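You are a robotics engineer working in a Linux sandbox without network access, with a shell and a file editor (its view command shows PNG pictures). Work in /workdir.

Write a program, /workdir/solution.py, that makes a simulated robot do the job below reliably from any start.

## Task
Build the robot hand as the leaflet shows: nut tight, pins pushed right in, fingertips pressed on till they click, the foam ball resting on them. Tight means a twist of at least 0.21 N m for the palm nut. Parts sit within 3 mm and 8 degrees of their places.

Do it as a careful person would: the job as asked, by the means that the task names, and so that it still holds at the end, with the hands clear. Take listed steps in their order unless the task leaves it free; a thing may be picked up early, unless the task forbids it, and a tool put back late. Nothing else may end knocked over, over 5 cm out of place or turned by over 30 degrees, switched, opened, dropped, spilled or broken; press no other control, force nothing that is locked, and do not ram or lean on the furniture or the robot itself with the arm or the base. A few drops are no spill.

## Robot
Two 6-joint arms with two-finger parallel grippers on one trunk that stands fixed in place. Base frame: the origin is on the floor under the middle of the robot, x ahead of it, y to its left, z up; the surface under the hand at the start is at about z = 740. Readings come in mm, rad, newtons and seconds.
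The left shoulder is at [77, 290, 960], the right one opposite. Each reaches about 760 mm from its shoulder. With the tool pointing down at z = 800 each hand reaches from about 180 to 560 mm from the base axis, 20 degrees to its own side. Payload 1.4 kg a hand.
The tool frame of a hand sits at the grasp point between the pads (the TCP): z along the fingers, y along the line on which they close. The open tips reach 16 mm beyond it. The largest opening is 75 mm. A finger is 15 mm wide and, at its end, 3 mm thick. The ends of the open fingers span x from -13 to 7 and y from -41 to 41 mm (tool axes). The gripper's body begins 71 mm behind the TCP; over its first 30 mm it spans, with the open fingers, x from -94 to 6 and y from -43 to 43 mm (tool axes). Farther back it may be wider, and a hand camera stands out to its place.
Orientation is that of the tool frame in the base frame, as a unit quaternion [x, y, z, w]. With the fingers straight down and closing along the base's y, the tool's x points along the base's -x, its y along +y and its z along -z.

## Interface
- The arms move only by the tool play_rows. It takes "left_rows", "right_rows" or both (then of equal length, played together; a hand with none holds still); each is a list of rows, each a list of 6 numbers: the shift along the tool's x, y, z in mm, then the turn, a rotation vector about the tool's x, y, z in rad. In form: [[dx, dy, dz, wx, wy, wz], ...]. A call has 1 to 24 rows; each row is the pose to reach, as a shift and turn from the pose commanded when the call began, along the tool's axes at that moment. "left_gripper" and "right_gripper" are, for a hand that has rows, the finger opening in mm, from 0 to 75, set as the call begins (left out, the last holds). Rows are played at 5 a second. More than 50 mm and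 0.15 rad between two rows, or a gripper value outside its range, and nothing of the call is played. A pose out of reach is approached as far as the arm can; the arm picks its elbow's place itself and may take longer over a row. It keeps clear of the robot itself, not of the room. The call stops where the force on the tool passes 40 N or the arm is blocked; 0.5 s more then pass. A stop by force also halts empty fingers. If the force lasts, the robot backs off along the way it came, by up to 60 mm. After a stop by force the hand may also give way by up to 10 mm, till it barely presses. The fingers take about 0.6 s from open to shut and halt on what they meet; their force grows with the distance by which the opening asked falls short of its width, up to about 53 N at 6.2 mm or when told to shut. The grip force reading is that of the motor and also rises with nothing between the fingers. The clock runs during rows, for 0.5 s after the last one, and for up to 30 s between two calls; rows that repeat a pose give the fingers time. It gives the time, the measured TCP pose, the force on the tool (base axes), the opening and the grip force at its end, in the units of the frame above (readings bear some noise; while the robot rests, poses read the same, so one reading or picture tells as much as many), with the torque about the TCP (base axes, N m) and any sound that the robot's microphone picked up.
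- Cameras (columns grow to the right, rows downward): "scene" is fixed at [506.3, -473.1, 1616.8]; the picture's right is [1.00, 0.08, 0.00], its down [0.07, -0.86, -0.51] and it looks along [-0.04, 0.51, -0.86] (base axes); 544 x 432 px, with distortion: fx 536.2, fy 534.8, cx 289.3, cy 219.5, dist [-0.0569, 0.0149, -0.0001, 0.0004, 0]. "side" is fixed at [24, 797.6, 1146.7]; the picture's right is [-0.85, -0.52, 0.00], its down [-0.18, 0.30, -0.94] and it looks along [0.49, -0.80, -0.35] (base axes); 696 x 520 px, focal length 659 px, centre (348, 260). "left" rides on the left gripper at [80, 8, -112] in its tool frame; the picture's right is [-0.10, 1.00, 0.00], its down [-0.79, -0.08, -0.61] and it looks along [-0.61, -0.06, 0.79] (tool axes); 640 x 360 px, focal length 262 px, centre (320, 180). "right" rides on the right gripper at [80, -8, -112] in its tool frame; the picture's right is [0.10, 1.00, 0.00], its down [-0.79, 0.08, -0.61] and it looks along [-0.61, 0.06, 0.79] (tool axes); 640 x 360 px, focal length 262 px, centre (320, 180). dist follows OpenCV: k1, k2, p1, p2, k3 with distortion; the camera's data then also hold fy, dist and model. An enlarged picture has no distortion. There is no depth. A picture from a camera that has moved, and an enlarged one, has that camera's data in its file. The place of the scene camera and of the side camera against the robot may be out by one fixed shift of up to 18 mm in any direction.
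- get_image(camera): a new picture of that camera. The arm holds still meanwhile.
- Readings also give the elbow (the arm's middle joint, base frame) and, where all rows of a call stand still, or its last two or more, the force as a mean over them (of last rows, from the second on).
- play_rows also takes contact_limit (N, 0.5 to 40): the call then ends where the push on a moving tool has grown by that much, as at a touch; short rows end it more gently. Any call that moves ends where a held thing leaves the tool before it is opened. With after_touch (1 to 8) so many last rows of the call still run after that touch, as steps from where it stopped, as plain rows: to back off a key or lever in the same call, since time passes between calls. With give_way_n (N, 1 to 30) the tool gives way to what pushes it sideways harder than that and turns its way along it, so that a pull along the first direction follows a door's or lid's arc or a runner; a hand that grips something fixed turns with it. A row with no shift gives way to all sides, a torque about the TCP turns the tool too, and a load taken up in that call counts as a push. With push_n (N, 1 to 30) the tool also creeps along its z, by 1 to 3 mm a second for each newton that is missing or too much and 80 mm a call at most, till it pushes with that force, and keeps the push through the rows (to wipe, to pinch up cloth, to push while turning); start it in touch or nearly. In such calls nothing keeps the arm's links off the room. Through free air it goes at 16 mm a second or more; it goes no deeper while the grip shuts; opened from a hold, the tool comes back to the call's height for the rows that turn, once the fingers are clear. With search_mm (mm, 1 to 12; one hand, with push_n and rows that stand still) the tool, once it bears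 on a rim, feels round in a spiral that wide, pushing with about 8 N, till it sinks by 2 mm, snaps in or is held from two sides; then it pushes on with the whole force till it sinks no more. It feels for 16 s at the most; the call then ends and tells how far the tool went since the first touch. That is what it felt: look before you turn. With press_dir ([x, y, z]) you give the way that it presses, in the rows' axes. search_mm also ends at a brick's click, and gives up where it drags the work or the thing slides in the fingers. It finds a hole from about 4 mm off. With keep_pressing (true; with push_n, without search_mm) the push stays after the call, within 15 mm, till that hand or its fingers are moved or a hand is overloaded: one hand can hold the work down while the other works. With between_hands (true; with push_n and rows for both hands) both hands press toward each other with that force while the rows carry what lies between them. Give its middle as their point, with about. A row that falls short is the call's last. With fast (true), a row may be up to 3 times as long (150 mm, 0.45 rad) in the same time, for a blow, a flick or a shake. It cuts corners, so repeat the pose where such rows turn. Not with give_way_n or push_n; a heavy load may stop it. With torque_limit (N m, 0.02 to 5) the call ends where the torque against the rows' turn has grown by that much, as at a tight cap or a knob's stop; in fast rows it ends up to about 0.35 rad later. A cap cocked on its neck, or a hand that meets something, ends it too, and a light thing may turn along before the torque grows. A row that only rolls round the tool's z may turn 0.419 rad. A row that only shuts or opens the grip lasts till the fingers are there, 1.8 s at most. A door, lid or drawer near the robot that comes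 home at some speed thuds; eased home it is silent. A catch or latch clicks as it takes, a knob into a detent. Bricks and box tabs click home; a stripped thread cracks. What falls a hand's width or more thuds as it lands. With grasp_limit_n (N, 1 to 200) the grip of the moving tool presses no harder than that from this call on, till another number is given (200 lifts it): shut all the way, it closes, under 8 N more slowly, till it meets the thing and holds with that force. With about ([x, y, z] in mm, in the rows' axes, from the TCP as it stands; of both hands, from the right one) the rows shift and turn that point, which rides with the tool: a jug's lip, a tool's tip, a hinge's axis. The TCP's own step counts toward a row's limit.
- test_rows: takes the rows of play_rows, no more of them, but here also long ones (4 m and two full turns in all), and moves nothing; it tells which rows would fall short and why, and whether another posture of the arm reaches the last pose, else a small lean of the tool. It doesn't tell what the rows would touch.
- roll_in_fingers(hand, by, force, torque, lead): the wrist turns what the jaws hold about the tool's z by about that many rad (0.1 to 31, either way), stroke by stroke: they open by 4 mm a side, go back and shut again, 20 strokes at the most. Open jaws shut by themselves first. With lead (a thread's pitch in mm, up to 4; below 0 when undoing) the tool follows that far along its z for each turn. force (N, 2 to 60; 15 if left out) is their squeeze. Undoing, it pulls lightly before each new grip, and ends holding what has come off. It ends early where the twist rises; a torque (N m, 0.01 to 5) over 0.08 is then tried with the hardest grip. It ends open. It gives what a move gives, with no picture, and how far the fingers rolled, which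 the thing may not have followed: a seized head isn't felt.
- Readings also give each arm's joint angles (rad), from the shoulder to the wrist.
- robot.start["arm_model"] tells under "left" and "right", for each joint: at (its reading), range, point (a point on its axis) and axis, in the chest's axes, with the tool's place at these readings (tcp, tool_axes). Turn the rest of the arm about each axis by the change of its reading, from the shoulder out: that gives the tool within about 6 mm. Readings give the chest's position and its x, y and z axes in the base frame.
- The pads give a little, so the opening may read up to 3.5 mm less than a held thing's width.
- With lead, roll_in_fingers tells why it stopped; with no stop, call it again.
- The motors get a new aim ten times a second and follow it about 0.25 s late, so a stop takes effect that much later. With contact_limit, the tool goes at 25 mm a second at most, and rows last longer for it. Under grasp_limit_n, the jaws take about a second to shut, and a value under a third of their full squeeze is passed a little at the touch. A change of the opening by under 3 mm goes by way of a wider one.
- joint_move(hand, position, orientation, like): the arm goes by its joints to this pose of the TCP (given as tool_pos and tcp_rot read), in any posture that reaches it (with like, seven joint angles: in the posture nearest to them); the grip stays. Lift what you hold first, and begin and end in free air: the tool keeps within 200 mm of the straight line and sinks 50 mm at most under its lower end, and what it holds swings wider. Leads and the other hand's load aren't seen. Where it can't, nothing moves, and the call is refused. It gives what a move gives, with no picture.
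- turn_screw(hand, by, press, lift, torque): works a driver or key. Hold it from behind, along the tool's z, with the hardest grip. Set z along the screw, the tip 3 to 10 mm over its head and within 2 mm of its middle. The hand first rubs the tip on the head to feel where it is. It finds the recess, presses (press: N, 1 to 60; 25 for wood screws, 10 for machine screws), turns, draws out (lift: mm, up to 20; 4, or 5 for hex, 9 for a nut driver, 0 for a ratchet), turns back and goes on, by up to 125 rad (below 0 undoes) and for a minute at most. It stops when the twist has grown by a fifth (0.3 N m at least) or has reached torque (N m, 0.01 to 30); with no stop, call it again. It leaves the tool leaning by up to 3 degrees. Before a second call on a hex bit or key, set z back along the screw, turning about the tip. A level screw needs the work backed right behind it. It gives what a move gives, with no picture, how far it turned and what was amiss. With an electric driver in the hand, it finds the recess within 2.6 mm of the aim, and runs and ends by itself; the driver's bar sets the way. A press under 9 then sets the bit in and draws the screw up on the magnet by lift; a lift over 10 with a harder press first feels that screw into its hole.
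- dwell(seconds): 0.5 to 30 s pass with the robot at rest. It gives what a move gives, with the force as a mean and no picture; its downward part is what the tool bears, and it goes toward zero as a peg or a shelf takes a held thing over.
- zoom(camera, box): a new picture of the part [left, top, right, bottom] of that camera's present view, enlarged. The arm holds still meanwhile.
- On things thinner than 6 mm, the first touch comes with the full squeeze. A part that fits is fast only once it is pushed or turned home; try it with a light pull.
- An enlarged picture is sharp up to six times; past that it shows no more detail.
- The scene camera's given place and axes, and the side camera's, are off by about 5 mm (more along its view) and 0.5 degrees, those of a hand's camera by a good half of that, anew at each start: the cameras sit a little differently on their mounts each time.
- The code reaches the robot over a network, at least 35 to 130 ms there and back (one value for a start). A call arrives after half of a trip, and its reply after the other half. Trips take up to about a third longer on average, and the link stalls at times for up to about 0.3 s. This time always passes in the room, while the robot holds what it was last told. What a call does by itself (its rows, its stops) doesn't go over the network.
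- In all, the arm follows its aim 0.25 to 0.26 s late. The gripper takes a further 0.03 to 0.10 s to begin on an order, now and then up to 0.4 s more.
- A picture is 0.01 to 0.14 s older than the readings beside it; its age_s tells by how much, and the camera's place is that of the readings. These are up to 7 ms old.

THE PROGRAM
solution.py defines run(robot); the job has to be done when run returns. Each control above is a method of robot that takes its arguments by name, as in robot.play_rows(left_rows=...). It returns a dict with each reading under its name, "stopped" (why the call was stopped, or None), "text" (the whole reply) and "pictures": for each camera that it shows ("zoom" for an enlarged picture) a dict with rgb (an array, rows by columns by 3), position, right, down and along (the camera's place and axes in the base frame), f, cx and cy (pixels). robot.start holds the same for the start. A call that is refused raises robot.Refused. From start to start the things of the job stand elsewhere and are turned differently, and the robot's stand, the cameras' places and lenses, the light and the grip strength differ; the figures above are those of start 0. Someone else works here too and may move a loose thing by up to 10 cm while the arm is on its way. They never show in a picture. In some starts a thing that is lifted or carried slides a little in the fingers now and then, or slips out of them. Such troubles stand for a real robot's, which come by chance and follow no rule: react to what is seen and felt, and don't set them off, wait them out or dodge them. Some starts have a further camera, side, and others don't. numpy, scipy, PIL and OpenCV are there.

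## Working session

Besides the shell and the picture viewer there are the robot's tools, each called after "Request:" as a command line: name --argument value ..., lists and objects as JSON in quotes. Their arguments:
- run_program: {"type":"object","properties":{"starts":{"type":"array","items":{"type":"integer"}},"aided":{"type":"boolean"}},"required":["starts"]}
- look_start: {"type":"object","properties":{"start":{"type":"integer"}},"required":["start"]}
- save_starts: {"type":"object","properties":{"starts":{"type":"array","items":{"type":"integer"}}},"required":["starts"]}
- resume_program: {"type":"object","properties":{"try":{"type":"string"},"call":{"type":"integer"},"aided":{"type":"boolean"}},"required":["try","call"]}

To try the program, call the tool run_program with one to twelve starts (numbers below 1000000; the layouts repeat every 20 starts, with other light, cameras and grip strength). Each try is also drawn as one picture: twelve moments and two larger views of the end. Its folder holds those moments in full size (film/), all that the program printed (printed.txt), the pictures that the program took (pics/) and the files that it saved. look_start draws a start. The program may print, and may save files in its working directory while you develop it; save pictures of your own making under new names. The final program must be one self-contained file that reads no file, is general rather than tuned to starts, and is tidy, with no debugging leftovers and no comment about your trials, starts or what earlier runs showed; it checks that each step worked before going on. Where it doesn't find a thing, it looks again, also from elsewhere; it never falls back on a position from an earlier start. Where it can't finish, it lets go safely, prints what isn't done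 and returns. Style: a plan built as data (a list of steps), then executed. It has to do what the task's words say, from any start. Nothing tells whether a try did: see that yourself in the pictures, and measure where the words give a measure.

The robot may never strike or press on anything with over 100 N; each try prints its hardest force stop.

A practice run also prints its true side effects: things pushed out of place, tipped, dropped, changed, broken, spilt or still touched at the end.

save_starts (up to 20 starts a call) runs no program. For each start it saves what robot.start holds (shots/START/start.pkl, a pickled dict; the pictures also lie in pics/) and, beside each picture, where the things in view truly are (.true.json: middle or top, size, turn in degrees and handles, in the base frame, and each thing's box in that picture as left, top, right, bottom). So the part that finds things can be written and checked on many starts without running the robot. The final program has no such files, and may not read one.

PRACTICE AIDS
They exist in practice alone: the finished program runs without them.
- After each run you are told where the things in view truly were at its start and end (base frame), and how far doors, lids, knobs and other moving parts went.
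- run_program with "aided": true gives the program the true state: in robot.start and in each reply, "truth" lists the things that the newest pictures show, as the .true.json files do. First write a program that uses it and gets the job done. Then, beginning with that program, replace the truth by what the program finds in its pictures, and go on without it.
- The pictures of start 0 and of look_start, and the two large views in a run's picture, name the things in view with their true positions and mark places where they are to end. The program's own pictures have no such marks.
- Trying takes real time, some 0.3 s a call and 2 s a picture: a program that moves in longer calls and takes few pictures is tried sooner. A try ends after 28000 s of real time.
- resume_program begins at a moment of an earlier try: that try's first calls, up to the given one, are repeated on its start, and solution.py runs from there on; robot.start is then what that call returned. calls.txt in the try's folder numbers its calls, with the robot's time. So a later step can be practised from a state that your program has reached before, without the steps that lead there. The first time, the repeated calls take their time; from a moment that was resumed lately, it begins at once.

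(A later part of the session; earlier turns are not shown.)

```bash
cd /workdir && cat src/d_fit.py src/e_arm.py
```

```text
# ---------------------------------------------------------------- fitting models to pictures

TINTS = ((GREEN, 0, 0), (LIGHT, 0.2, 0.11), (BLUE, -0.03, 0.42), (RED, 0.8, 0.07), (ORANGE, 0.78, -0.35),
         (ORANGE, 0.85, -0.6), (BRASS, 0.25, -0.4), (BRASS, 0.42, -0.55), (WOOD, 0.45, -0.1))


class View:
    """A picture without distortion and the pose of its camera (x right, y down, z ahead)."""

    def __init__(self, picture, T=None):
        rgb = np.ascontiguousarray(picture["rgb"], np.uint8)
        self.f, self.centre = picture["f"], np.array([picture["cx"], picture["cy"]]) - 0.5
        if picture.get("dist") is not None:
            lens = np.array([[self.f, 0, self.centre[0]], [0, self.f, self.centre[1]], [0, 0, 1]])
            given = lens.copy()
            given[1, 1] = picture.get("fy", self.f)
            rgb = cv2.undistort(rgb, given, np.asarray(picture["dist"], float), None, lens)
        self.rgb, self.size = rgb, np.array(rgb.shape[1::-1])
        self.T = camera_pose(picture) if T is None else T
        logs = cv2.GaussianBlur(np.sqrt(rgb.astype(np.float32) + 8), (0, 0), 0.7)
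        self.tones = logs @ np.float32([[0.33, 0.9, -0.4], [0.33, -0.9, -0.4], [0.33, 0, 0.8]])

    @cached_property
    def colours(self):
        """The name of each pixel's colour, with the table's green as the measure of the light."""
        logs = np.log(cv2.GaussianBlur(self.rgb.astype(np.float32), (0, 0), 1) + 6)
        shades = logs @ np.float32([[1, 0, 0.33], [-1, -1, 0.33], [0, 1, 0.33]])
        greenness = -(shades[..., 0] + shades[..., 1]) * (shades[..., 0] - shades[..., 1] < 0.5)
        shades -= np.median(shades[greenness >= np.percentile(greenness, 93) - 0.13], axis=0)
        nearest = np.argmin([((shades[..., :2] - np.float32(t[1:])) ** 2).sum(2) for t in TINTS], axis=0)
        names = np.uint8([t[0] for t in TINTS])[nearest]
        return np.where((names == LIGHT) & (shades[..., 2] < -0.3), np.uint8(DARK), names)

    def crop(self, centre, radius):
        """The part of the view round a point."""
        half = 1.3 * radius * self.scale(centre)
        middle = np.clip(self.project(centre), 0, self.size)
        low, high = np.int32(np.clip([middle - half, middle + half], 0, self.size))
        part = copy(self)
        part.rgb, part.tones, part.colours = (a[low[1]:high[1], low[0]:high[0]] for a in (self.rgb, self.tones, self.colours))
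        part.centre, part.size = self.centre - low, high - low
        return part

    def project(self, points):
        local = carry(inv(self.T), points)
        return self.centre + self.f * local[..., :2] / np.maximum(local[..., 2:], 1)

    def holds(self, pixels, border=2):
        return ((pixels > border) & (pixels < self.size - 1 - border)).all(-1)

    def scale(self, point):
        """Pixels to the millimetre at a point."""
        return self.f / max(carry(inv(self.T), point)[2], 1)

    def on_level(self, pixels, z):
        """Where the rays of these pixels meet a level plane."""
        flat = (np.asarray(pixels, float) - self.centre) / self.f
        rays = flat @ self.T[:3, :2].T + self.T[:3, 2]
        return self.T[:3, 3] + rays * (z - self.T[2, 3]) / np.minimum(rays[..., 2:], -1e-3)


def camera_pose(picture):
    axes = np.c_[picture["right"], picture["down"], picture["along"]]
    return pose(Rotation.from_matrix(axes).as_matrix(), picture["position"])


def mosaic(robot, camera, count):
    """A camera's whole picture, count times as fine, pieced together from enlarged ones."""
    whole = robot.start["pictures"][camera]
    height, width = whole["rgb"].shape[:2]
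    lens = {key: count * whole[key] for key in ("f", "cx", "cy")}
    rgb = np.zeros((count * height, count * width, 3), np.uint8)
    size = np.array([width, height]) * 1.06 / count
    for cell in np.ndindex(count, count):
        corner = ((width, height) - size) * cell / (count - 1)
        tile = robot.zoom(camera=camera, box=[int(v) for v in (*corner, *(corner + size))])["pictures"]["zoom"]
        k = lens["f"] / tile["f"]
        u, v = (lens[key] - 0.5 - k * (tile[key] - 0.5) for key in ("cx", "cy"))
        cv2.warpAffine(np.uint8(tile["rgb"]), np.array([[k, 0, u], [0, k, v]]), rgb.shape[1::-1], rgb,
                       borderMode=cv2.BORDER_TRANSPARENT)
    return {**tile, **lens, "rgb": rgb}


def sample(image, pixels):
    return cv2.remap(image, np.float32(pixels), None, cv2.INTER_LINEAR, borderMode=cv2.BORDER_REPLICATE)


class Trace:
    """The edges of a shape that a view should show, and the steps of colour found across them."""

    def __init__(self, view, shape, T, screens=(), most=420):
        eye = view.T[:3, 3]
        own_eye = carry(inv(T), eye)
        points, tangents, curves = shape.outline(own_eye)
        keep = np.flatnonzero(view.holds(view.project(carry(T, points))))
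        stride = max(len(keep) / (1.7 * most), 1.5 / view.scale(T[:3, 3]), 1)
        keep = keep[(np.arange(int(len(keep) / stride)) * stride).astype(int)]
        for screen in screens:
            keep = keep[~screen.hides(carry(T, points[keep]), eye, 0.3)]
        keep = keep[~shape.hides(points[keep], own_eye)]
        self.view, self.kept, self.points, self.curves = view, keep, points[keep], curves[keep]
        self.pixels = view.project(carry(T, self.points))
        along = unit(view.project(carry(T, self.points + 0.1 * tangents[keep])) - self.pixels)
        self.normals = along[:, ::-1] * (1, -1)
        self.steps = self.strengths = None

    def seek(self, reach):
        """Finds the few strongest steps of colour within reach (pixels) across each edge point."""
        offsets = np.arange(-int(reach) - 2, int(reach) + 3)
        lines = self.pixels[:, None] + offsets[:, None] * self.normals[:, None]
        along = self.normals[:, None, ::-1] * (1.3, -1.3)
        tones = sum(sample(self.view.tones, lines + k * along) for k in (-1, 0, 1)) / 3
        slope = np.linalg.norm(tones[:, 2:] - tones[:, :-2], axis=2)
        before, here, after = slope[:, :-2], slope[:, 1:-1], slope[:, 2:]
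        peaks = np.where((here > before) & (here >= after), here, 0)
        places = offsets[2:-2] + 0.5 * (after - before) / np.maximum(2 * here - before - after, 1e-6)
        best = np.argsort(-peaks, axis=1)[:, :4]
        peaks = np.take_along_axis(peaks, best, 1)
        self.steps = np.where(peaks > 0, np.take_along_axis(places, best, 1), 0)
        self.strengths = peaks ** 2 / (peaks ** 2 + 0.5 ** 2) * np.sqrt(peaks / np.maximum(peaks[:, :1], 1e-6))

    def misses(self, T, blur):
        """How far each edge point lies from its likeliest step (pixels), and the trust in that."""
        moved = ((self.view.project(carry(T, self.points)) - self.pixels) * self.normals).sum(1)
        apart = self.steps - moved[:, None]
        trust = self.strengths * np.exp(-0.5 * (apart / blur) ** 2)
        sharp = trust ** 2 + 1e-30
        return (apart * sharp).sum(1) / sharp.sum(1), trust.max(1)

    def slopes(self, T):
        """How the edge points move across their edges with a shift and turn along the shape's axes."""
        M = inv(self.view.T) @ T
        local = carry(M, self.points)
        across = np.c_[self.normals, -(self.normals * local[:, :2]).sum(1) / local[:, 2]]
        across = (across * self.view.f / local[:, 2:]) @ M[:3, :3]
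        return np.c_[across, np.cross(self.points, across)]

    def equations(self, T, blur):
        """Normal equations for the pose. Each curve may lie a little off as a whole, as chamfers do."""
        miss, trust = self.misses(T, blur)
        rows = np.c_[self.slopes(T), miss]
        weights = trust / (0.6 * blur) ** 2
        system = rows.T @ (rows * weights[:, None])
        member = (self.curves == np.unique(self.curves)[:, None]) * weights
        sums, bias = member @ rows, 0.1 * self.view.scale(T[:3, 3]) + 0.1
        system -= sums.T @ (sums / (member.sum(1) + bias ** -2)[:, None])
        return system[:6, :6], system[:6, 6]


@dataclass
class Fit:
    T: np.ndarray
    doubt: np.ndarray
    score: float = 0.0
    count: int = 0


def doubt(T, frame, shifts, turns):
    """The covariance of a pose that is known within these mm and degrees along a frame's axes."""
    M = inv(T) @ frame
    R = M[:3, :3]
    spans = np.block([[R, np.cross(M[:3, 3], R.T).T], [np.zeros((3, 3)), R]])
    spans = spans * np.r_[np.ones(3) * shifts, np.ones(3) * turns * DEG]
    return spans @ spans.T


def refine(sights, shape, prior, start=None, reach=2.5):
    """Draws a pose on to the edges in some (view, screens) pairs, from up to reach mm away."""
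    T, weight = prior.T if start is None else start, np.linalg.inv(prior.doubt)
    total, traces = weight, []
    for share in (1, 0.45, 0.2):
        traces = [Trace(view, shape, T, screens) for view, screens in sights]
        traces = [trace for trace in traces if len(trace.points) > 8]
        if not traces:
            return Fit(prior.T, prior.doubt)
        spans = [max(3.0, share * reach * trace.view.scale(T[:3, 3])) for trace in traces]
        for trace, span in zip(traces, spans):
            trace.seek(1.3 * span)
        for narrowing in (0.7, 0.6, 0.5, 0.4, 0.33):
            total, pull = weight.copy(), weight @ to_row(inv(T) @ prior.T)
            for trace, span in zip(traces, spans):
                more, more_pull = trace.equations(T, narrowing * span)
                total, pull = total + more, pull + more_pull
            T = T @ from_row(np.linalg.solve(total, pull))
    trust = np.concatenate([t.misses(T, max(1.0, 0.3 * t.view.scale(T[:3, 3])))[1] for t in traces])
    return Fit(T, np.linalg.inv(total), float(trust.mean()), len(trust))


def slide(view, shape, guesses, screens=(), reach=20.0, grain=1.0, level=False):
    """Slides each guessed pose across the picture to where its edges match best; the best comes first."""
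    middle = shape.points().mean(0)
    centre = carry(guesses[0], middle)
    shrink = min(1.0, 1 / (grain * view.scale(centre)))
    span = max(2, round(reach * view.scale(centre) * shrink))
    tones = cv2.resize(view.tones, None, fx=shrink, fy=shrink, interpolation=cv2.INTER_AREA)
    dx, dy = (cv2.Sobel(tones, cv2.CV_32F, *order, scale=0.25) for order in ((1, 0), (0, 1)))
    xx, xy, yy = ((a * b) @ np.ones(3, np.float32) for a, b in ((dx, dx), (dx, dy), (dy, dy)))
    maps = []
    for angle in np.arange(8) * np.pi / 8:
        c, s = float(np.cos(angle)), float(np.sin(angle))
        share = (c * c * xx + 2 * c * s * xy + s * s * yy) / (xx + yy + 0.6)
        maps.append(np.pad(cv2.GaussianBlur(share * share, (0, 0), 0.6), span + 1, constant_values=0.1))
    found = []
    for T in guesses:
        trace = Trace(view, shape, T, screens, most=220)
        if len(trace.points) < 12:
            continue
        bins = np.round(heading(trace.normals.T) * 8 / np.pi).astype(int) % 8
        cells = np.round((trace.pixels + 0.5) * shrink - 0.5).astype(int)
        votes = sum(maps[b][v + 1:v + 2 * span + 2, u + 1:u + 2 * span + 2] for b, (u, v) in zip(bins, cells))
        v, u = np.unravel_index(votes.argmax(), votes.shape)
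        move, here = np.array([u - span, v - span]) / shrink, carry(T, middle)
        there = (view.on_level(view.project(here) + move, here[2]) if level
                 else here + view.T[:3, :2] @ move / view.scale(here))
        found.append((votes.max() / len(bins), shift(*(there - here)) @ T))
    return [T for _, T in sorted(found, key=lambda pair: -pair[0])]


# ---------------------------------------------------------------- one arm and its camera

NO_LOAD = np.zeros(6)


class Setback(Exception):
    """Something went wrong that a fresh attempt may put right."""


class Astray(Setback):
    """A part is not where it should be."""

    def __init__(self, text, part):
        super().__init__(text)
        self.part = part


def wrench(force=(0, 0, 0), torque=(0, 0, 0)):
    return np.r_[force, torque].astype(float)


def zoom_box(picture, T, centre, radius):
    """The part of a camera's picture that shows a ball of this radius."""
    height, width = picture["rgb"].shape[:2]
    x, y, depth = carry(inv(T), centre)
    scale = picture["f"] / max(depth, 30)
    half = np.array([width / height, 1]) * np.clip(radius * scale, height / 12, height / 2)
    middle = np.clip([picture["cx"] + x * scale, picture["cy"] + y * scale], half, (width, height) - half)
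    return [int(round(value)) for value in (*(middle - half), *(middle + half))]


class Arm:
    """Moves in true poses. The errors are the joints' zeros, their sag, and the shift and tilt of the foot."""
    SPRINGS = np.array([80, 80, 80, 10, 10, 10.0])
    USUAL = np.r_[np.zeros(6), 0, 0.015, 0.01, 0.07, 0.05, 0, np.zeros(6)]
    SCATTER = np.r_[np.full(6, 0.06), 0, 0.02, 0.02, 0.04, 0.04, 0, 10, 10, 5, 0.012, 0.012, 0]

    def __init__(self, robot, side):
        self.robot, self.side, self.lens = robot, side, robot.start["pictures"][side]
        self.chain = Chain(robot.start["arm_model"][side], np.array(robot.start["chest position"]))
        self.errors, self.sightings, self.earlier = self.USUAL, [], []
        self.note(robot.start)
        self.sent, self.goal, self.lead = self.read, self.T, np.zeros(6)
        self.mounts = [to_row(inv(self.read) @ camera_pose(self.lens))]
        self.camera = from_row(self.mounts[0])
        self.held, self.grip, self.load = None, None, NO_LOAD
        self.retreat, self.clear = None, 75.0

    def note(self, reply):
        self.reply = reply
        self.read = pose(Rotation.from_quat(reply[f"{self.side}_tcp_rot"]).as_matrix(), reply[f"{self.side}_tool_pos"])
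        self.width = reply[f"{self.side}_grip_width"]

    @property
    def q(self):
        q = self.chain.inverse(self.read)
        return np.array(self.reply[f"{self.side}_joint angles"])[Chain.USED] if np.isnan(q).any() else q

    @property
    def T(self):
        return self.true(self.q)

    def _footing(self, errors):
        return shift(*self.chain.points[0]) @ from_row(errors[12:]) @ shift(*-self.chain.points[0])

    def _levers(self, q):
        return -self.chain.jacobian(q, (-44, 0, -110))[2]

    def true(self, q):
        """Where the tool is when the joints read q."""
        return self._footing(self.errors) @ self.chain.forward(q + self.errors[:6] + self.errors[6:12] * self._levers(q))

    def rough_joints(self, poses):
        return self.chain.inverse(inv(self._footing(self.errors)) @ poses) - self.errors[:6]

    def slack(self, poses):
        return self.chain.slack(self.rough_joints(poses))

    def joints(self, T):
        """What the joints read when the tool is at T."""
        q = self.rough_joints(T)
        if np.isnan(q).any():
            raise Setback(f"out of the {self.side} arm's reach")
        return q - self.errors[6:12] * self._levers(q)

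    def learn(self, T):
        """Takes in that the tool truly is at T now. Sightings from an earlier place may lie a little off together."""
        self.sightings.append((self.q, self._levers(self.q), inv(T)))

        def misses(shares):
            errors = self.USUAL + shares[:18] * self.SCATTER
            footing = self._footing(errors)
            places = (self.sightings, footing), (self.earlier, standing(*shares[18:] * (12, 12, 0.02), 0) @ footing)
            rows = [to_row(back @ foot @ self.chain.forward(q + errors[:6] + errors[6:12] * levers))
                    for sightings, foot in places for q, levers, back in sightings]
            return np.r_[np.ravel(rows / np.repeat([0.5, 0.0025], 3)), shares]

        self.errors = self.USUAL + least_squares(misses, np.zeros(21), method="lm").x[:18] * self.SCATTER
        self.goal = self.true(self.chain.inverse(self.sent) - self.lead)

    def play(self, path, opening=None, **options):
        """Plays a path of joint angles. Any stop but one on torque is a setback."""
        poses, last = [], self.sent
        for q in path:
            T = self.chain.forward(q)
            count = int(max(np.divide(gap(last, T), (48, 0.145)))) + 1
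            poses += [blend(last, T, (k + 1) / count) for k in range(count)]
            last = T
        if opening is not None:
            options[f"{self.side}_gripper"] = float(np.clip(opening, 0, 75))
        for chunk in np.array_split(poses or [self.sent], max(1, -(-len(poses) // 24))):
            rows = [to_row(inv(self.sent) @ T).tolist() for T in chunk]
            self.note(self.robot.play_rows(**{f"{self.side}_rows": rows}, **options))
            self.sent = chunk[-1]
            if self.reply["stopped"] or "out of reach" in self.reply["text"]:
                self.sent, self.goal, self.lead, self.load = self.read, self.T, np.zeros(6), NO_LOAD
                if "torque_limit" not in options:
                    raise Setback(f"the {self.side} arm {self.reply['stopped'] or 'fell short'}")
                return

    def set_jaws(self, opening, squeeze=200.0):
        self.play([], opening, grasp_limit_n=squeeze)

    def strain(self, q, load):
        """How far the soft joints have to be led to bear a force and torque at the TCP."""
        return self.chain.jacobian(q).T @ load / self.SPRINGS if load.any() else 0.0

    def follow(self, poses, load=None, **options):
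        """Goes through true poses, a row each, while the load that the tool bears changes to load."""
        loads = np.linspace(self.load, self.load if load is None else load, len(poses) + 1)[1:]
        path = [q + self.lead + self.strain(q, part) for q, part in zip(map(self.joints, poses), loads)]
        self.goal, self.load = poses[-1], loads[-1]
        self.play(path, **options)

    def glide(self, T, step=12.0, rows=1, **options):
        """Goes in a straight line, at most step mm a row."""
        count = max(rows, int(max(np.divide(gap(self.goal, T), (step, step / 120)))) + 1)
        self.follow([blend(self.goal, T, (k + 1) / count) for k in range(count)], **options)

    def settle(self, T, within=1.0, step=12.0):
        """Goes to T and leads the joints against their friction till the readings agree."""
        if T is not self.goal:
            self.glide(T, step)
        for _ in range(3):
            if gap(self.T, T)[0] < within:
                break
            self.lead = np.clip(self.lead + 0.7 * (self.joints(T) - self.q), -0.03, 0.03)
            self.follow([T])

    def back_off(self):
        """Leaves close quarters for the pose of retreat; with no part held, eases off and opens first."""
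        if self.retreat is not None:
            if not self.held:
                self.lead = np.zeros(6)
                self.follow([self.T] * 3, NO_LOAD)
                self.set_jaws(self.clear)
            retreat, self.retreat = self.retreat, None
            self.glide(retreat, load=wrench(EZ * self.held.kind.weight) if self.held else NO_LOAD)

    def sweep(self, path, opening=None):
        """Travels along a path of joint angles."""
        self.lead, self.goal = np.zeros(6), self.true(path[-1])
        self.play([q + self.strain(q, self.load) for q in path], opening)

    def look(self, centre=None, radius=None):
        """A view from the hand, enlarged round a point if one is given."""
        if centre is None:
            picture = self.robot.get_image(camera=self.side)["pictures"][self.side]
        else:
            box = zoom_box(self.lens, self.T @ self.camera, centre, radius)
            picture = self.robot.zoom(camera=self.side, box=box)["pictures"]["zoom"]
        self.note(self.reply)
        self.mounts.append(to_row(inv(self.read) @ camera_pose(picture)))
        self.read = camera_pose(picture) @ inv(from_row(np.median(self.mounts[:9], axis=0)))
        return View(picture, self.T @ self.camera)

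    def find_camera(self):
        """Measures how the camera sits on the gripper from the jaws' outlines."""
        fit = Fit(EYE, doubt(EYE, self.camera, 2.5, 0.2))
        for opening in (75, 45, 15):
            self.set_jaws(opening)
            view, shape = self.look(self.T[:3, 3], 32), jaws(self.width)
            view.T = self.camera
            start = fit.T if fit.count else slide(view, shape, [EYE], reach=8)[0]
            fit = refine([(view, ())], shape, fit, start)
        self.camera = inv(fit.T) @ self.camera
```

```bash
cd /workdir && cat src/f_find.py src/g_reach.py src/h_bench.py
```

```text
# ---------------------------------------------------------------- finding parts anywhere in a picture

CELL = 3.0
GRID = np.moveaxis(np.mgrid[140:950:CELL, -600:750:CELL], 0, -1)


def shadow(view, shape, T=EYE, swell=0.0):
    """The pixels that a shape covers, with a rim of swell mm."""
    mask = np.zeros(view.rgb.shape[:2], np.uint8)
    for _, points in shape.solids:
        hull = cv2.convexHull(np.int32(np.clip(view.project(carry(T, points)), -2e4, 2e4).round()))
        cv2.fillConvexPoly(mask, hull, 1)
        if swell:
            cv2.polylines(mask, [hull], True, 1, int(np.clip(2 * swell * view.scale(carry(T, points[0])), 1, 99)))
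    return mask > 0


def from_above(view, mask, z):
    """A mask of pixels as it falls on the cells of a level plane."""
    pixels = view.project(np.dstack([GRID, np.full(GRID.shape[:2], z)]))
    return sample(np.float32(mask), pixels) * view.holds(pixels)


def spots(view, kind, z, count=12):
    """The places on a level where patches of a part's colours and size stand out from the table."""
    inner = from_above(view, np.isin(view.colours, list(kind.colours)), z)
    outer = from_above(view, np.isin(view.colours, (GREEN, WOOD, KNOWN)), z)
    size = min(kind.radius, 1.3 * np.sqrt(len(kind.skin))) / CELL
    strength = cv2.GaussianBlur(inner, (0, 0), 0.45 * size) * cv2.GaussianBlur(outer, (0, 0), 1.3 * size) ** 2
    for _ in range(count):
        cell = np.unravel_index(strength.argmax(), strength.shape)
        if strength[cell] < 0.02:
            return
        yield np.r_[GRID[cell], z]
        strength[np.linalg.norm(GRID - GRID[cell], axis=2) < size * CELL] = 0


def likeness(view, kind, T):
    """How well the colours in and round a part's outline agree with this pose."""
    body, seen = shadow(view, kind.shape, T), view.colours != KNOWN
    for cover in holders(kind, T):
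        seen &= ~shadow(view, cover)
    inside, rim = view.colours[body & seen], view.colours[shadow(view, kind.shape, T, 6) & ~body & seen]
    if len(inside) <= 0.3 * body.sum() or not len(rim) or not view.holds(view.project(carry(T, kind.middle))):
        return 0.0
    coloured = min(1, *(np.mean(inside == colour) / least for colour, least in kind.colours.items() if least))
    filled = min(1, np.mean(inside != GREEN) / (1 - kind.gloss))
    return coloured * filled ** 2 * np.sqrt(1 - np.isin(rim, list(kind.colours)).mean())


def holders(kind, T):
    """The rack's holder, for a finger that stands in one."""
    return [Shape().add(HOLDER, T)] if kind is FINGER and T[2, 2] > 0.9 and T[2, 3] < TABLE + 20 else []


def find(view, kind, rests, screens=(), height=2.0):
    """The best match in all of a picture for a part that rests in one of these ways."""
    best = Fit(EYE, None)
    for rest in rests:
        for place in spots(view, kind, TABLE + carry(rest, kind.middle)[2]):
            near = view.crop(place, 1.5 * kind.radius + 8)
            grain = max(0.5 + kind.radius / 60, 0.8 / view.scale(place))
            poses = slide(near, kind.shape, kind.resting(rest, place, 8 * DEG), screens, 5 + 0.5 * kind.radius, grain, True)
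            ranks = [likeness(near, kind, T) * 0.985 ** k for k, T in enumerate(poses)]
            for T in (poses[k] for k in np.argsort(ranks)[:-4:-1] if ranks[k] > max(0.25, best.score)):
                prior = Fit(T, doubt(T, shift(*place), (10, 10, height), (height / 3, height / 3, 10)))
                fit = refine([(near, [*screens, *holders(kind, T)])], kind.shape, prior, reach=3 * grain)
                fit.score *= likeness(near, kind, fit.T)
                best = max(best, fit, key=lambda f: f.score)
    return best


# ---------------------------------------------------------------- reach, room and routes

FAR = 30.0


def room(arm, shape, T, cloud):
    """The free space, up to FAR, between a cloud of balls and the arm with this shape at its tool."""
    local, points = carry(inv(T), cloud[:, :3]), shape.points()
    pad = FAR + cloud[:, 3:]
    near = ((local > points.min(0) - pad) & (local < points.max(0) + pad)).all(1)
    free = (shape.distance(local[near]) - cloud[near, 3]).min() if near.any() else FAR
    high = cloud[cloud[:, 2] > TABLE + 90]
    links = arm.chain.links(arm.rough_joints(T))
    elbow, knuckle = (carry(links[j], arm.chain.points[j]) for j in (2, 3))
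    along = np.clip((high[:, :3] - knuckle) @ unit(elbow - knuckle), 0, arm.chain.fore)
    beside = np.linalg.norm(high[:, :3] - knuckle - np.outer(along, unit(elbow - knuckle)), axis=1) - high[:, 3]
    above = carry(T, points[points[:, 2] < -40])[:, 2].min() - TABLE
    return min(FAR, free, above, beside.min(initial=np.inf) - 45)


@dataclass
class Hold:
    """An arm that has a part, at one of its like poses, in a grasp."""
    arm: Arm
    grasp: Grasp
    T: np.ndarray
    opening: float
    cost: float


def efforts(ways, poses, out):
    """How awkward each (arm, grasp) is with a part at each pose, coming and going along out."""
    table = []
    for arm, grasp in ways:
        tools = poses @ grasp.tool
        q = arm.rough_joints(tools)
        tools[..., :3, 3] += out
        slack = np.minimum(arm.chain.slack(q), arm.slack(tools))
        bend = ((q - (arm.chain.low + arm.chain.high) / 2)[..., 4:] ** 2) @ (0.2, 0.03)
        square = np.abs((tools[..., :3, 1] * unit(out)).sum(-1)) < 0.2
        cost = grasp.cost / 2 + 8 * np.maximum(0.25 - slack, 0) ** 2 + bend
        table.append(np.where(square & (slack > 0.03), cost, np.inf))
    return np.array(table)


class Site:
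    """The holds on a part at any of some poses, for each (arm, grasp)."""

    def __init__(self, ways, poses, out, cloud):
        self.ways, self.poses, self.out, self.cloud = ways, poses, out, cloud
        self.efforts, self.known = efforts(ways, poses, out), {}

    def best(self, way):
        """The best hold of a way that leaves room, or None."""
        if way not in self.known:
            self.known[way] = None
            for k in np.argsort(self.efforts[way]):
                if self.efforts[way, k] < self.cost(way):
                    self._try(way, k)
        return self.known[way]

    def cost(self, way):
        return self.best(way).cost if self.best(way) else np.inf

    def _try(self, way, k):
        arm, grasp = self.ways[way]
        for play, penalty in ((20, 0), (9, 0.15)):
            shape, free = gripper(grasp.width + play), FAR
            for share in (0, 0.25, 0.55, 1):
                if free > 1:
                    free = min(free, room(arm, shape, shift(*self.out * share) @ self.poses[k] @ grasp.tool, self.cloud))
            cost = self.efforts[way, k] + penalty + 0.03 * max(7 - free, 0) ** 2
            if free > 1 and cost < self.cost(way):
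                self.known[way] = Hold(arm, grasp, self.poses[k], grasp.width + play, cost)
            if free > 5:
                break


def transfer(source, target):
    """The least cost of taking a part from one site to another in one grasp, and the two holds."""
    bounds = source.efforts.min(1) + target.efforts.min(1)
    found = np.inf, None, None
    for way in np.argsort(bounds):
        if bounds[way] < found[0] and source.best(way) and source.cost(way) + target.cost(way) < found[0]:
            found = source.cost(way) + target.cost(way), source.best(way), target.best(way)
    return found


def relay(source, target, stops):
    """The like for a way over one of the stops, where the grasp or the arm changes; gives the first leg."""
    between = efforts(source.ways, stops, source.out).min(2)
    bounds = sum((between.T + [site.cost(way) for way in range(len(site.ways))]).min(1) for site in (source, target))
    found = np.inf, None, None
    for tries, k in enumerate(np.argsort(bounds)[:60]):
        if bounds[k] + 0.02 * tries >= found[0]:
            break
        stop = Site(source.ways, stops[k], source.out, source.cloud)
        first, take, leave = transfer(source, stop)
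        if first + transfer(stop, target)[0] < found[0]:
            found = first + transfer(stop, target)[0], take, leave
    return found


def paced(arm, stops, step):
    """Rows of joint angles through the stops, gentle at both ends."""
    fine = np.vstack([np.linspace(a, b, 8, endpoint=False) for a, b in zip(stops, stops[1:])] + [stops[-1]])
    poses = [arm.chain.forward(q) for q in fine]
    marks = np.cumsum([0] + [max(np.divide(gap(a, b), (step, 0.14))) + 1e-6 for a, b in zip(poses, poses[1:])])
    speeds = np.r_[0.4, 0.8, np.ones(max(0, int(marks[-1] - 1.5))), 0.8, 0.4, 0.1]
    wanted = np.cumsum(speeds) / speeds.sum() * marks[-1]
    return np.array([np.interp(wanted, marks, angles) for angles in fine.T]).T


def route(arm, goal, shape, cloud, step=36.0):
    """A path of joint angles to goal that keeps clear: straight, or higher and nearer to the arm's foot."""
    ends = [arm.goal, goal]
    end_room = [room(arm, shape, T, cloud) for T in ends]

    def raised(T, rise, draw):
        inward = np.r_[unit(arm.chain.foot - T[:2, 3]), 0]
        for more in range(0, 200, 15):
            moved = shift(*inward * (draw + more)) @ shift(z=rise) @ T
            if arm.slack(moved) > 0:
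                return moved
        return T

    def shortfall(T):
        wanted = min(20, *(free - 1.5 + 0.1 * gap(T, end)[0] for free, end in zip(end_room, ends)))
        return max(0.0, wanted - room(arm, shape, T, cloud))

    top = max(T[2, 3] for T in ends)
    detours = sorted(((rise, draw) for rise in (0, 40, 80, 130, 190) for draw in (0, 70, 150, 230)), key=sum)
    tried = []
    for rise, draw in detours:
        sides = [[raised(T, share * (top + rise - T[2, 3]), drawn) for share, drawn in ((0.7, 0), (1, draw))] for T in ends]
        stops = [arm.joints(T) for T in (ends[0], *sides[0], *sides[1][::-1], goal)]
        lack = max(shortfall(arm.true(q)) for q in paced(arm, stops, 18.0))
        tried.append((lack, stops))
        if lack == 0:
            break
    lack, stops = min(tried, key=lambda pair: pair[0])
    if lack > 14:
        raise Setback(f"no clear way for the {arm.side} arm")
    return paced(arm, stops, step)


# ---------------------------------------------------------------- what lies on the table

GOOD, FOUND = 0.45, 0.33


@dataclass(eq=False)
class Part:
    kind: Kind
    T: np.ndarray
    built: bool = False

    @property
    def centre(self):
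        return carry(self.T, self.kind.middle)


def joined(parts):
    """One shape of several parts, in the frame of the first."""
    shape = Shape()
    for part in parts:
        shape.add(part.kind.shape, inv(parts[0].T) @ part.T)
    return shape


def balls(centres, radius):
    return np.c_[centres, np.full(len(centres), float(radius))]


def inland(mask):
    """How far each cell lies inside a mask."""
    return CELL * cv2.distanceTransform(np.uint8(mask), cv2.DIST_L2, 5)


class Bench:
    """Keeps the places of the parts, of the free table and of the things round them."""

    def __init__(self, arms):
        self.parts, self.margin = [], np.zeros(GRID.shape[:2])
        feet = np.array([arm.chain.points[0] for arm in arms])
        board = corners((0, 50), np.arange(-380, 381, 20), (-45, -100)) + feet.mean(0)
        self.fixtures = np.vstack([balls(board, 30), *(balls(feet + EZ * rise, 56) for rise in (10, 60, 110))])

    def sort(self, kind, built=False):
        return [p for p in self.parts if p.kind is kind and p.built == built]

    def missing(self, kind):
        return kind.count - sum(p.kind is kind for p in self.parts)

    @property
    def base(self):
        return self.sort(BASE, built=True)[0]

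    @property
    def built(self):
        return [p for p in self.parts if p.built]

    @property
    def body(self):
        """The wrist base and the parts that sit on it without play."""
        return [p for kind in (BASE, MOTOR, PLATE, NUT, PIN) for p in self.sort(kind, built=True)]

    def extent(self):
        """The middle and the radius of what is built."""
        top = joined([self.base, *self.built]).points()[:, 2].max()
        return carry(self.base.T, EZ * 0.45 * top), np.hypot(55, 0.45 * top)

    def move(self, part, T):
        """Gives a part a new pose; what is built together moves together."""
        change = T @ inv(part.T)
        for other in self.built if part.built else [part]:
            other.T = change @ other.T

    def cloud(self, *without):
        skins = [balls(carry(p.T, p.kind.skin), 0 if p.built else 2) for p in self.parts if p not in without]
        return np.vstack([self.fixtures, *skins])

    def screens(self, view, centre, radius, *without):
        """The shapes of the parts that may stand before a ball of this radius."""
        sight = unit(view.T[:3, 3] - centre)
        found = []
        for part in self.parts:
            apart = part.centre - centre - max((part.centre - centre) @ sight, 0) * sight
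            if np.linalg.norm(apart) < radius + part.kind.radius:
                found += holders(part.kind, part.T)
                if part not in without:
                    found.append(Shape().add(part.kind.shape, part.T, 1.5 if part.kind is FINGER and part.built else 0))
        return found

    def measure(self, arm, view, parts, prior, reach=2.5, guesses=None):
        """Fits some parts as one body to a view from a hand; gives the pose of the first."""
        shape = joined(parts)
        points = carry(prior.T, shape.points())
        radius = np.linalg.norm(points - points.mean(0), axis=1).max()
        screens = [*self.screens(view, points.mean(0), radius, *parts), Shape().add(jaws(arm.width), arm.T)]
        fits = [refine([(view, screens)], shape, prior)]
        if reach > 2.5:
            grain = 0.5 + radius / 100
            starts = slide(view, shape, guesses or [prior.T], screens, reach, grain, level=parts[0] is not arm.held)
            fits += [refine([(view, screens)], shape, prior, start, 3 * grain) for start in starts[:2]]
        return max(fits, key=lambda fit: fit.score - 0.003 * gap(fit.T, prior.T)[0])

    def discover(self, view, kinds, tumbled=False):
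        """Looks all over a view for the parts that are missing; tells whether all are found."""
        for part in self.parts:
            view.colours[shadow(view, part.kind.shape, part.T, 3)] = KNOWN
        for kind in kinds:
            while self.missing(kind):
                screens = [Shape().add(p.kind.shape, p.T) for p in self.parts if p.kind.radius > 24]
                fit = find(view, kind, kind.rests if tumbled else kind.rests[:1], screens)
                if fit.score < FOUND:
                    break
                view.colours[shadow(view, kind.shape, fit.T, 1)] = KNOWN
                part = Part(kind, fit.T, kind is BASE)
                if all(np.linalg.norm(p.centre - part.centre) > 15 for p in self.sort(kind)):
                    self.parts.append(part)
        return not any(map(self.missing, kinds))

    def rediscover(self, view):
        """Looks all over a view for what is built."""
        whole = replace(BASE, shape=joined([self.base, *(p for p in self.built if p.kind is not BASE)]), fold=1, gloss=0.25)
        fit = find(view, whole, whole.rests)
        if fit.score > FOUND:
            self.move(self.base, fit.T)
        return fit.score > FOUND

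    def chart(self, view):
        """Maps the free table. What is large and white or yellow on it is tall; the rest lies flat."""
        for part in self.parts:
            view.colours[shadow(view, part.kind.shape, part.T, 4)] = DARK if part.kind in (FINGER, BALL) else GREEN

        def patches(colour, size):
            cells = np.uint8(from_above(view, view.colours == colour, TABLE) > 0.5)
            cells = cv2.morphologyEx(cells, cv2.MORPH_CLOSE, np.ones((size, size)))
            return cv2.morphologyEx(cells, cv2.MORPH_OPEN, np.ones((size + 4, size + 4))) > 0

        free = patches(GREEN, 3)
        labels = cv2.connectedComponents(np.uint8(free))[1]
        free = labels == np.bincount(labels[free]).argmax()
        top = cv2.fillConvexPoly(np.uint8(free), cv2.convexHull(cv2.findNonZero(np.uint8(free))), 1)
        covered = (inland(top) > 15) & ~free
        height = np.maximum(patches(LIGHT, 9) * np.minimum(1.9 * inland(~free), 340), patches(BRASS, 9) * 130)
        columns = np.dstack([GRID, height])[::4, ::4][covered[::4, ::4]]
        stacks = [(x, y, TABLE + z) for x, y, high in columns for z in np.arange(high, max(high - 50, -1), -14)]
        self.fixtures = np.vstack([self.fixtures, balls(np.reshape(stacks, (-1, 3)), 7)])
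        self.margin = inland(free)

    def free_places(self, radius, *without):
        """Places on the table with this much room round them."""
        places = GRID[::7, ::7][self.margin[::7, ::7] > radius]
        cloud = self.cloud(*without)[::3]
        return places[(cdist(places, cloud[:, :2]) - cloud[:, 3]).min(1) > radius]
```

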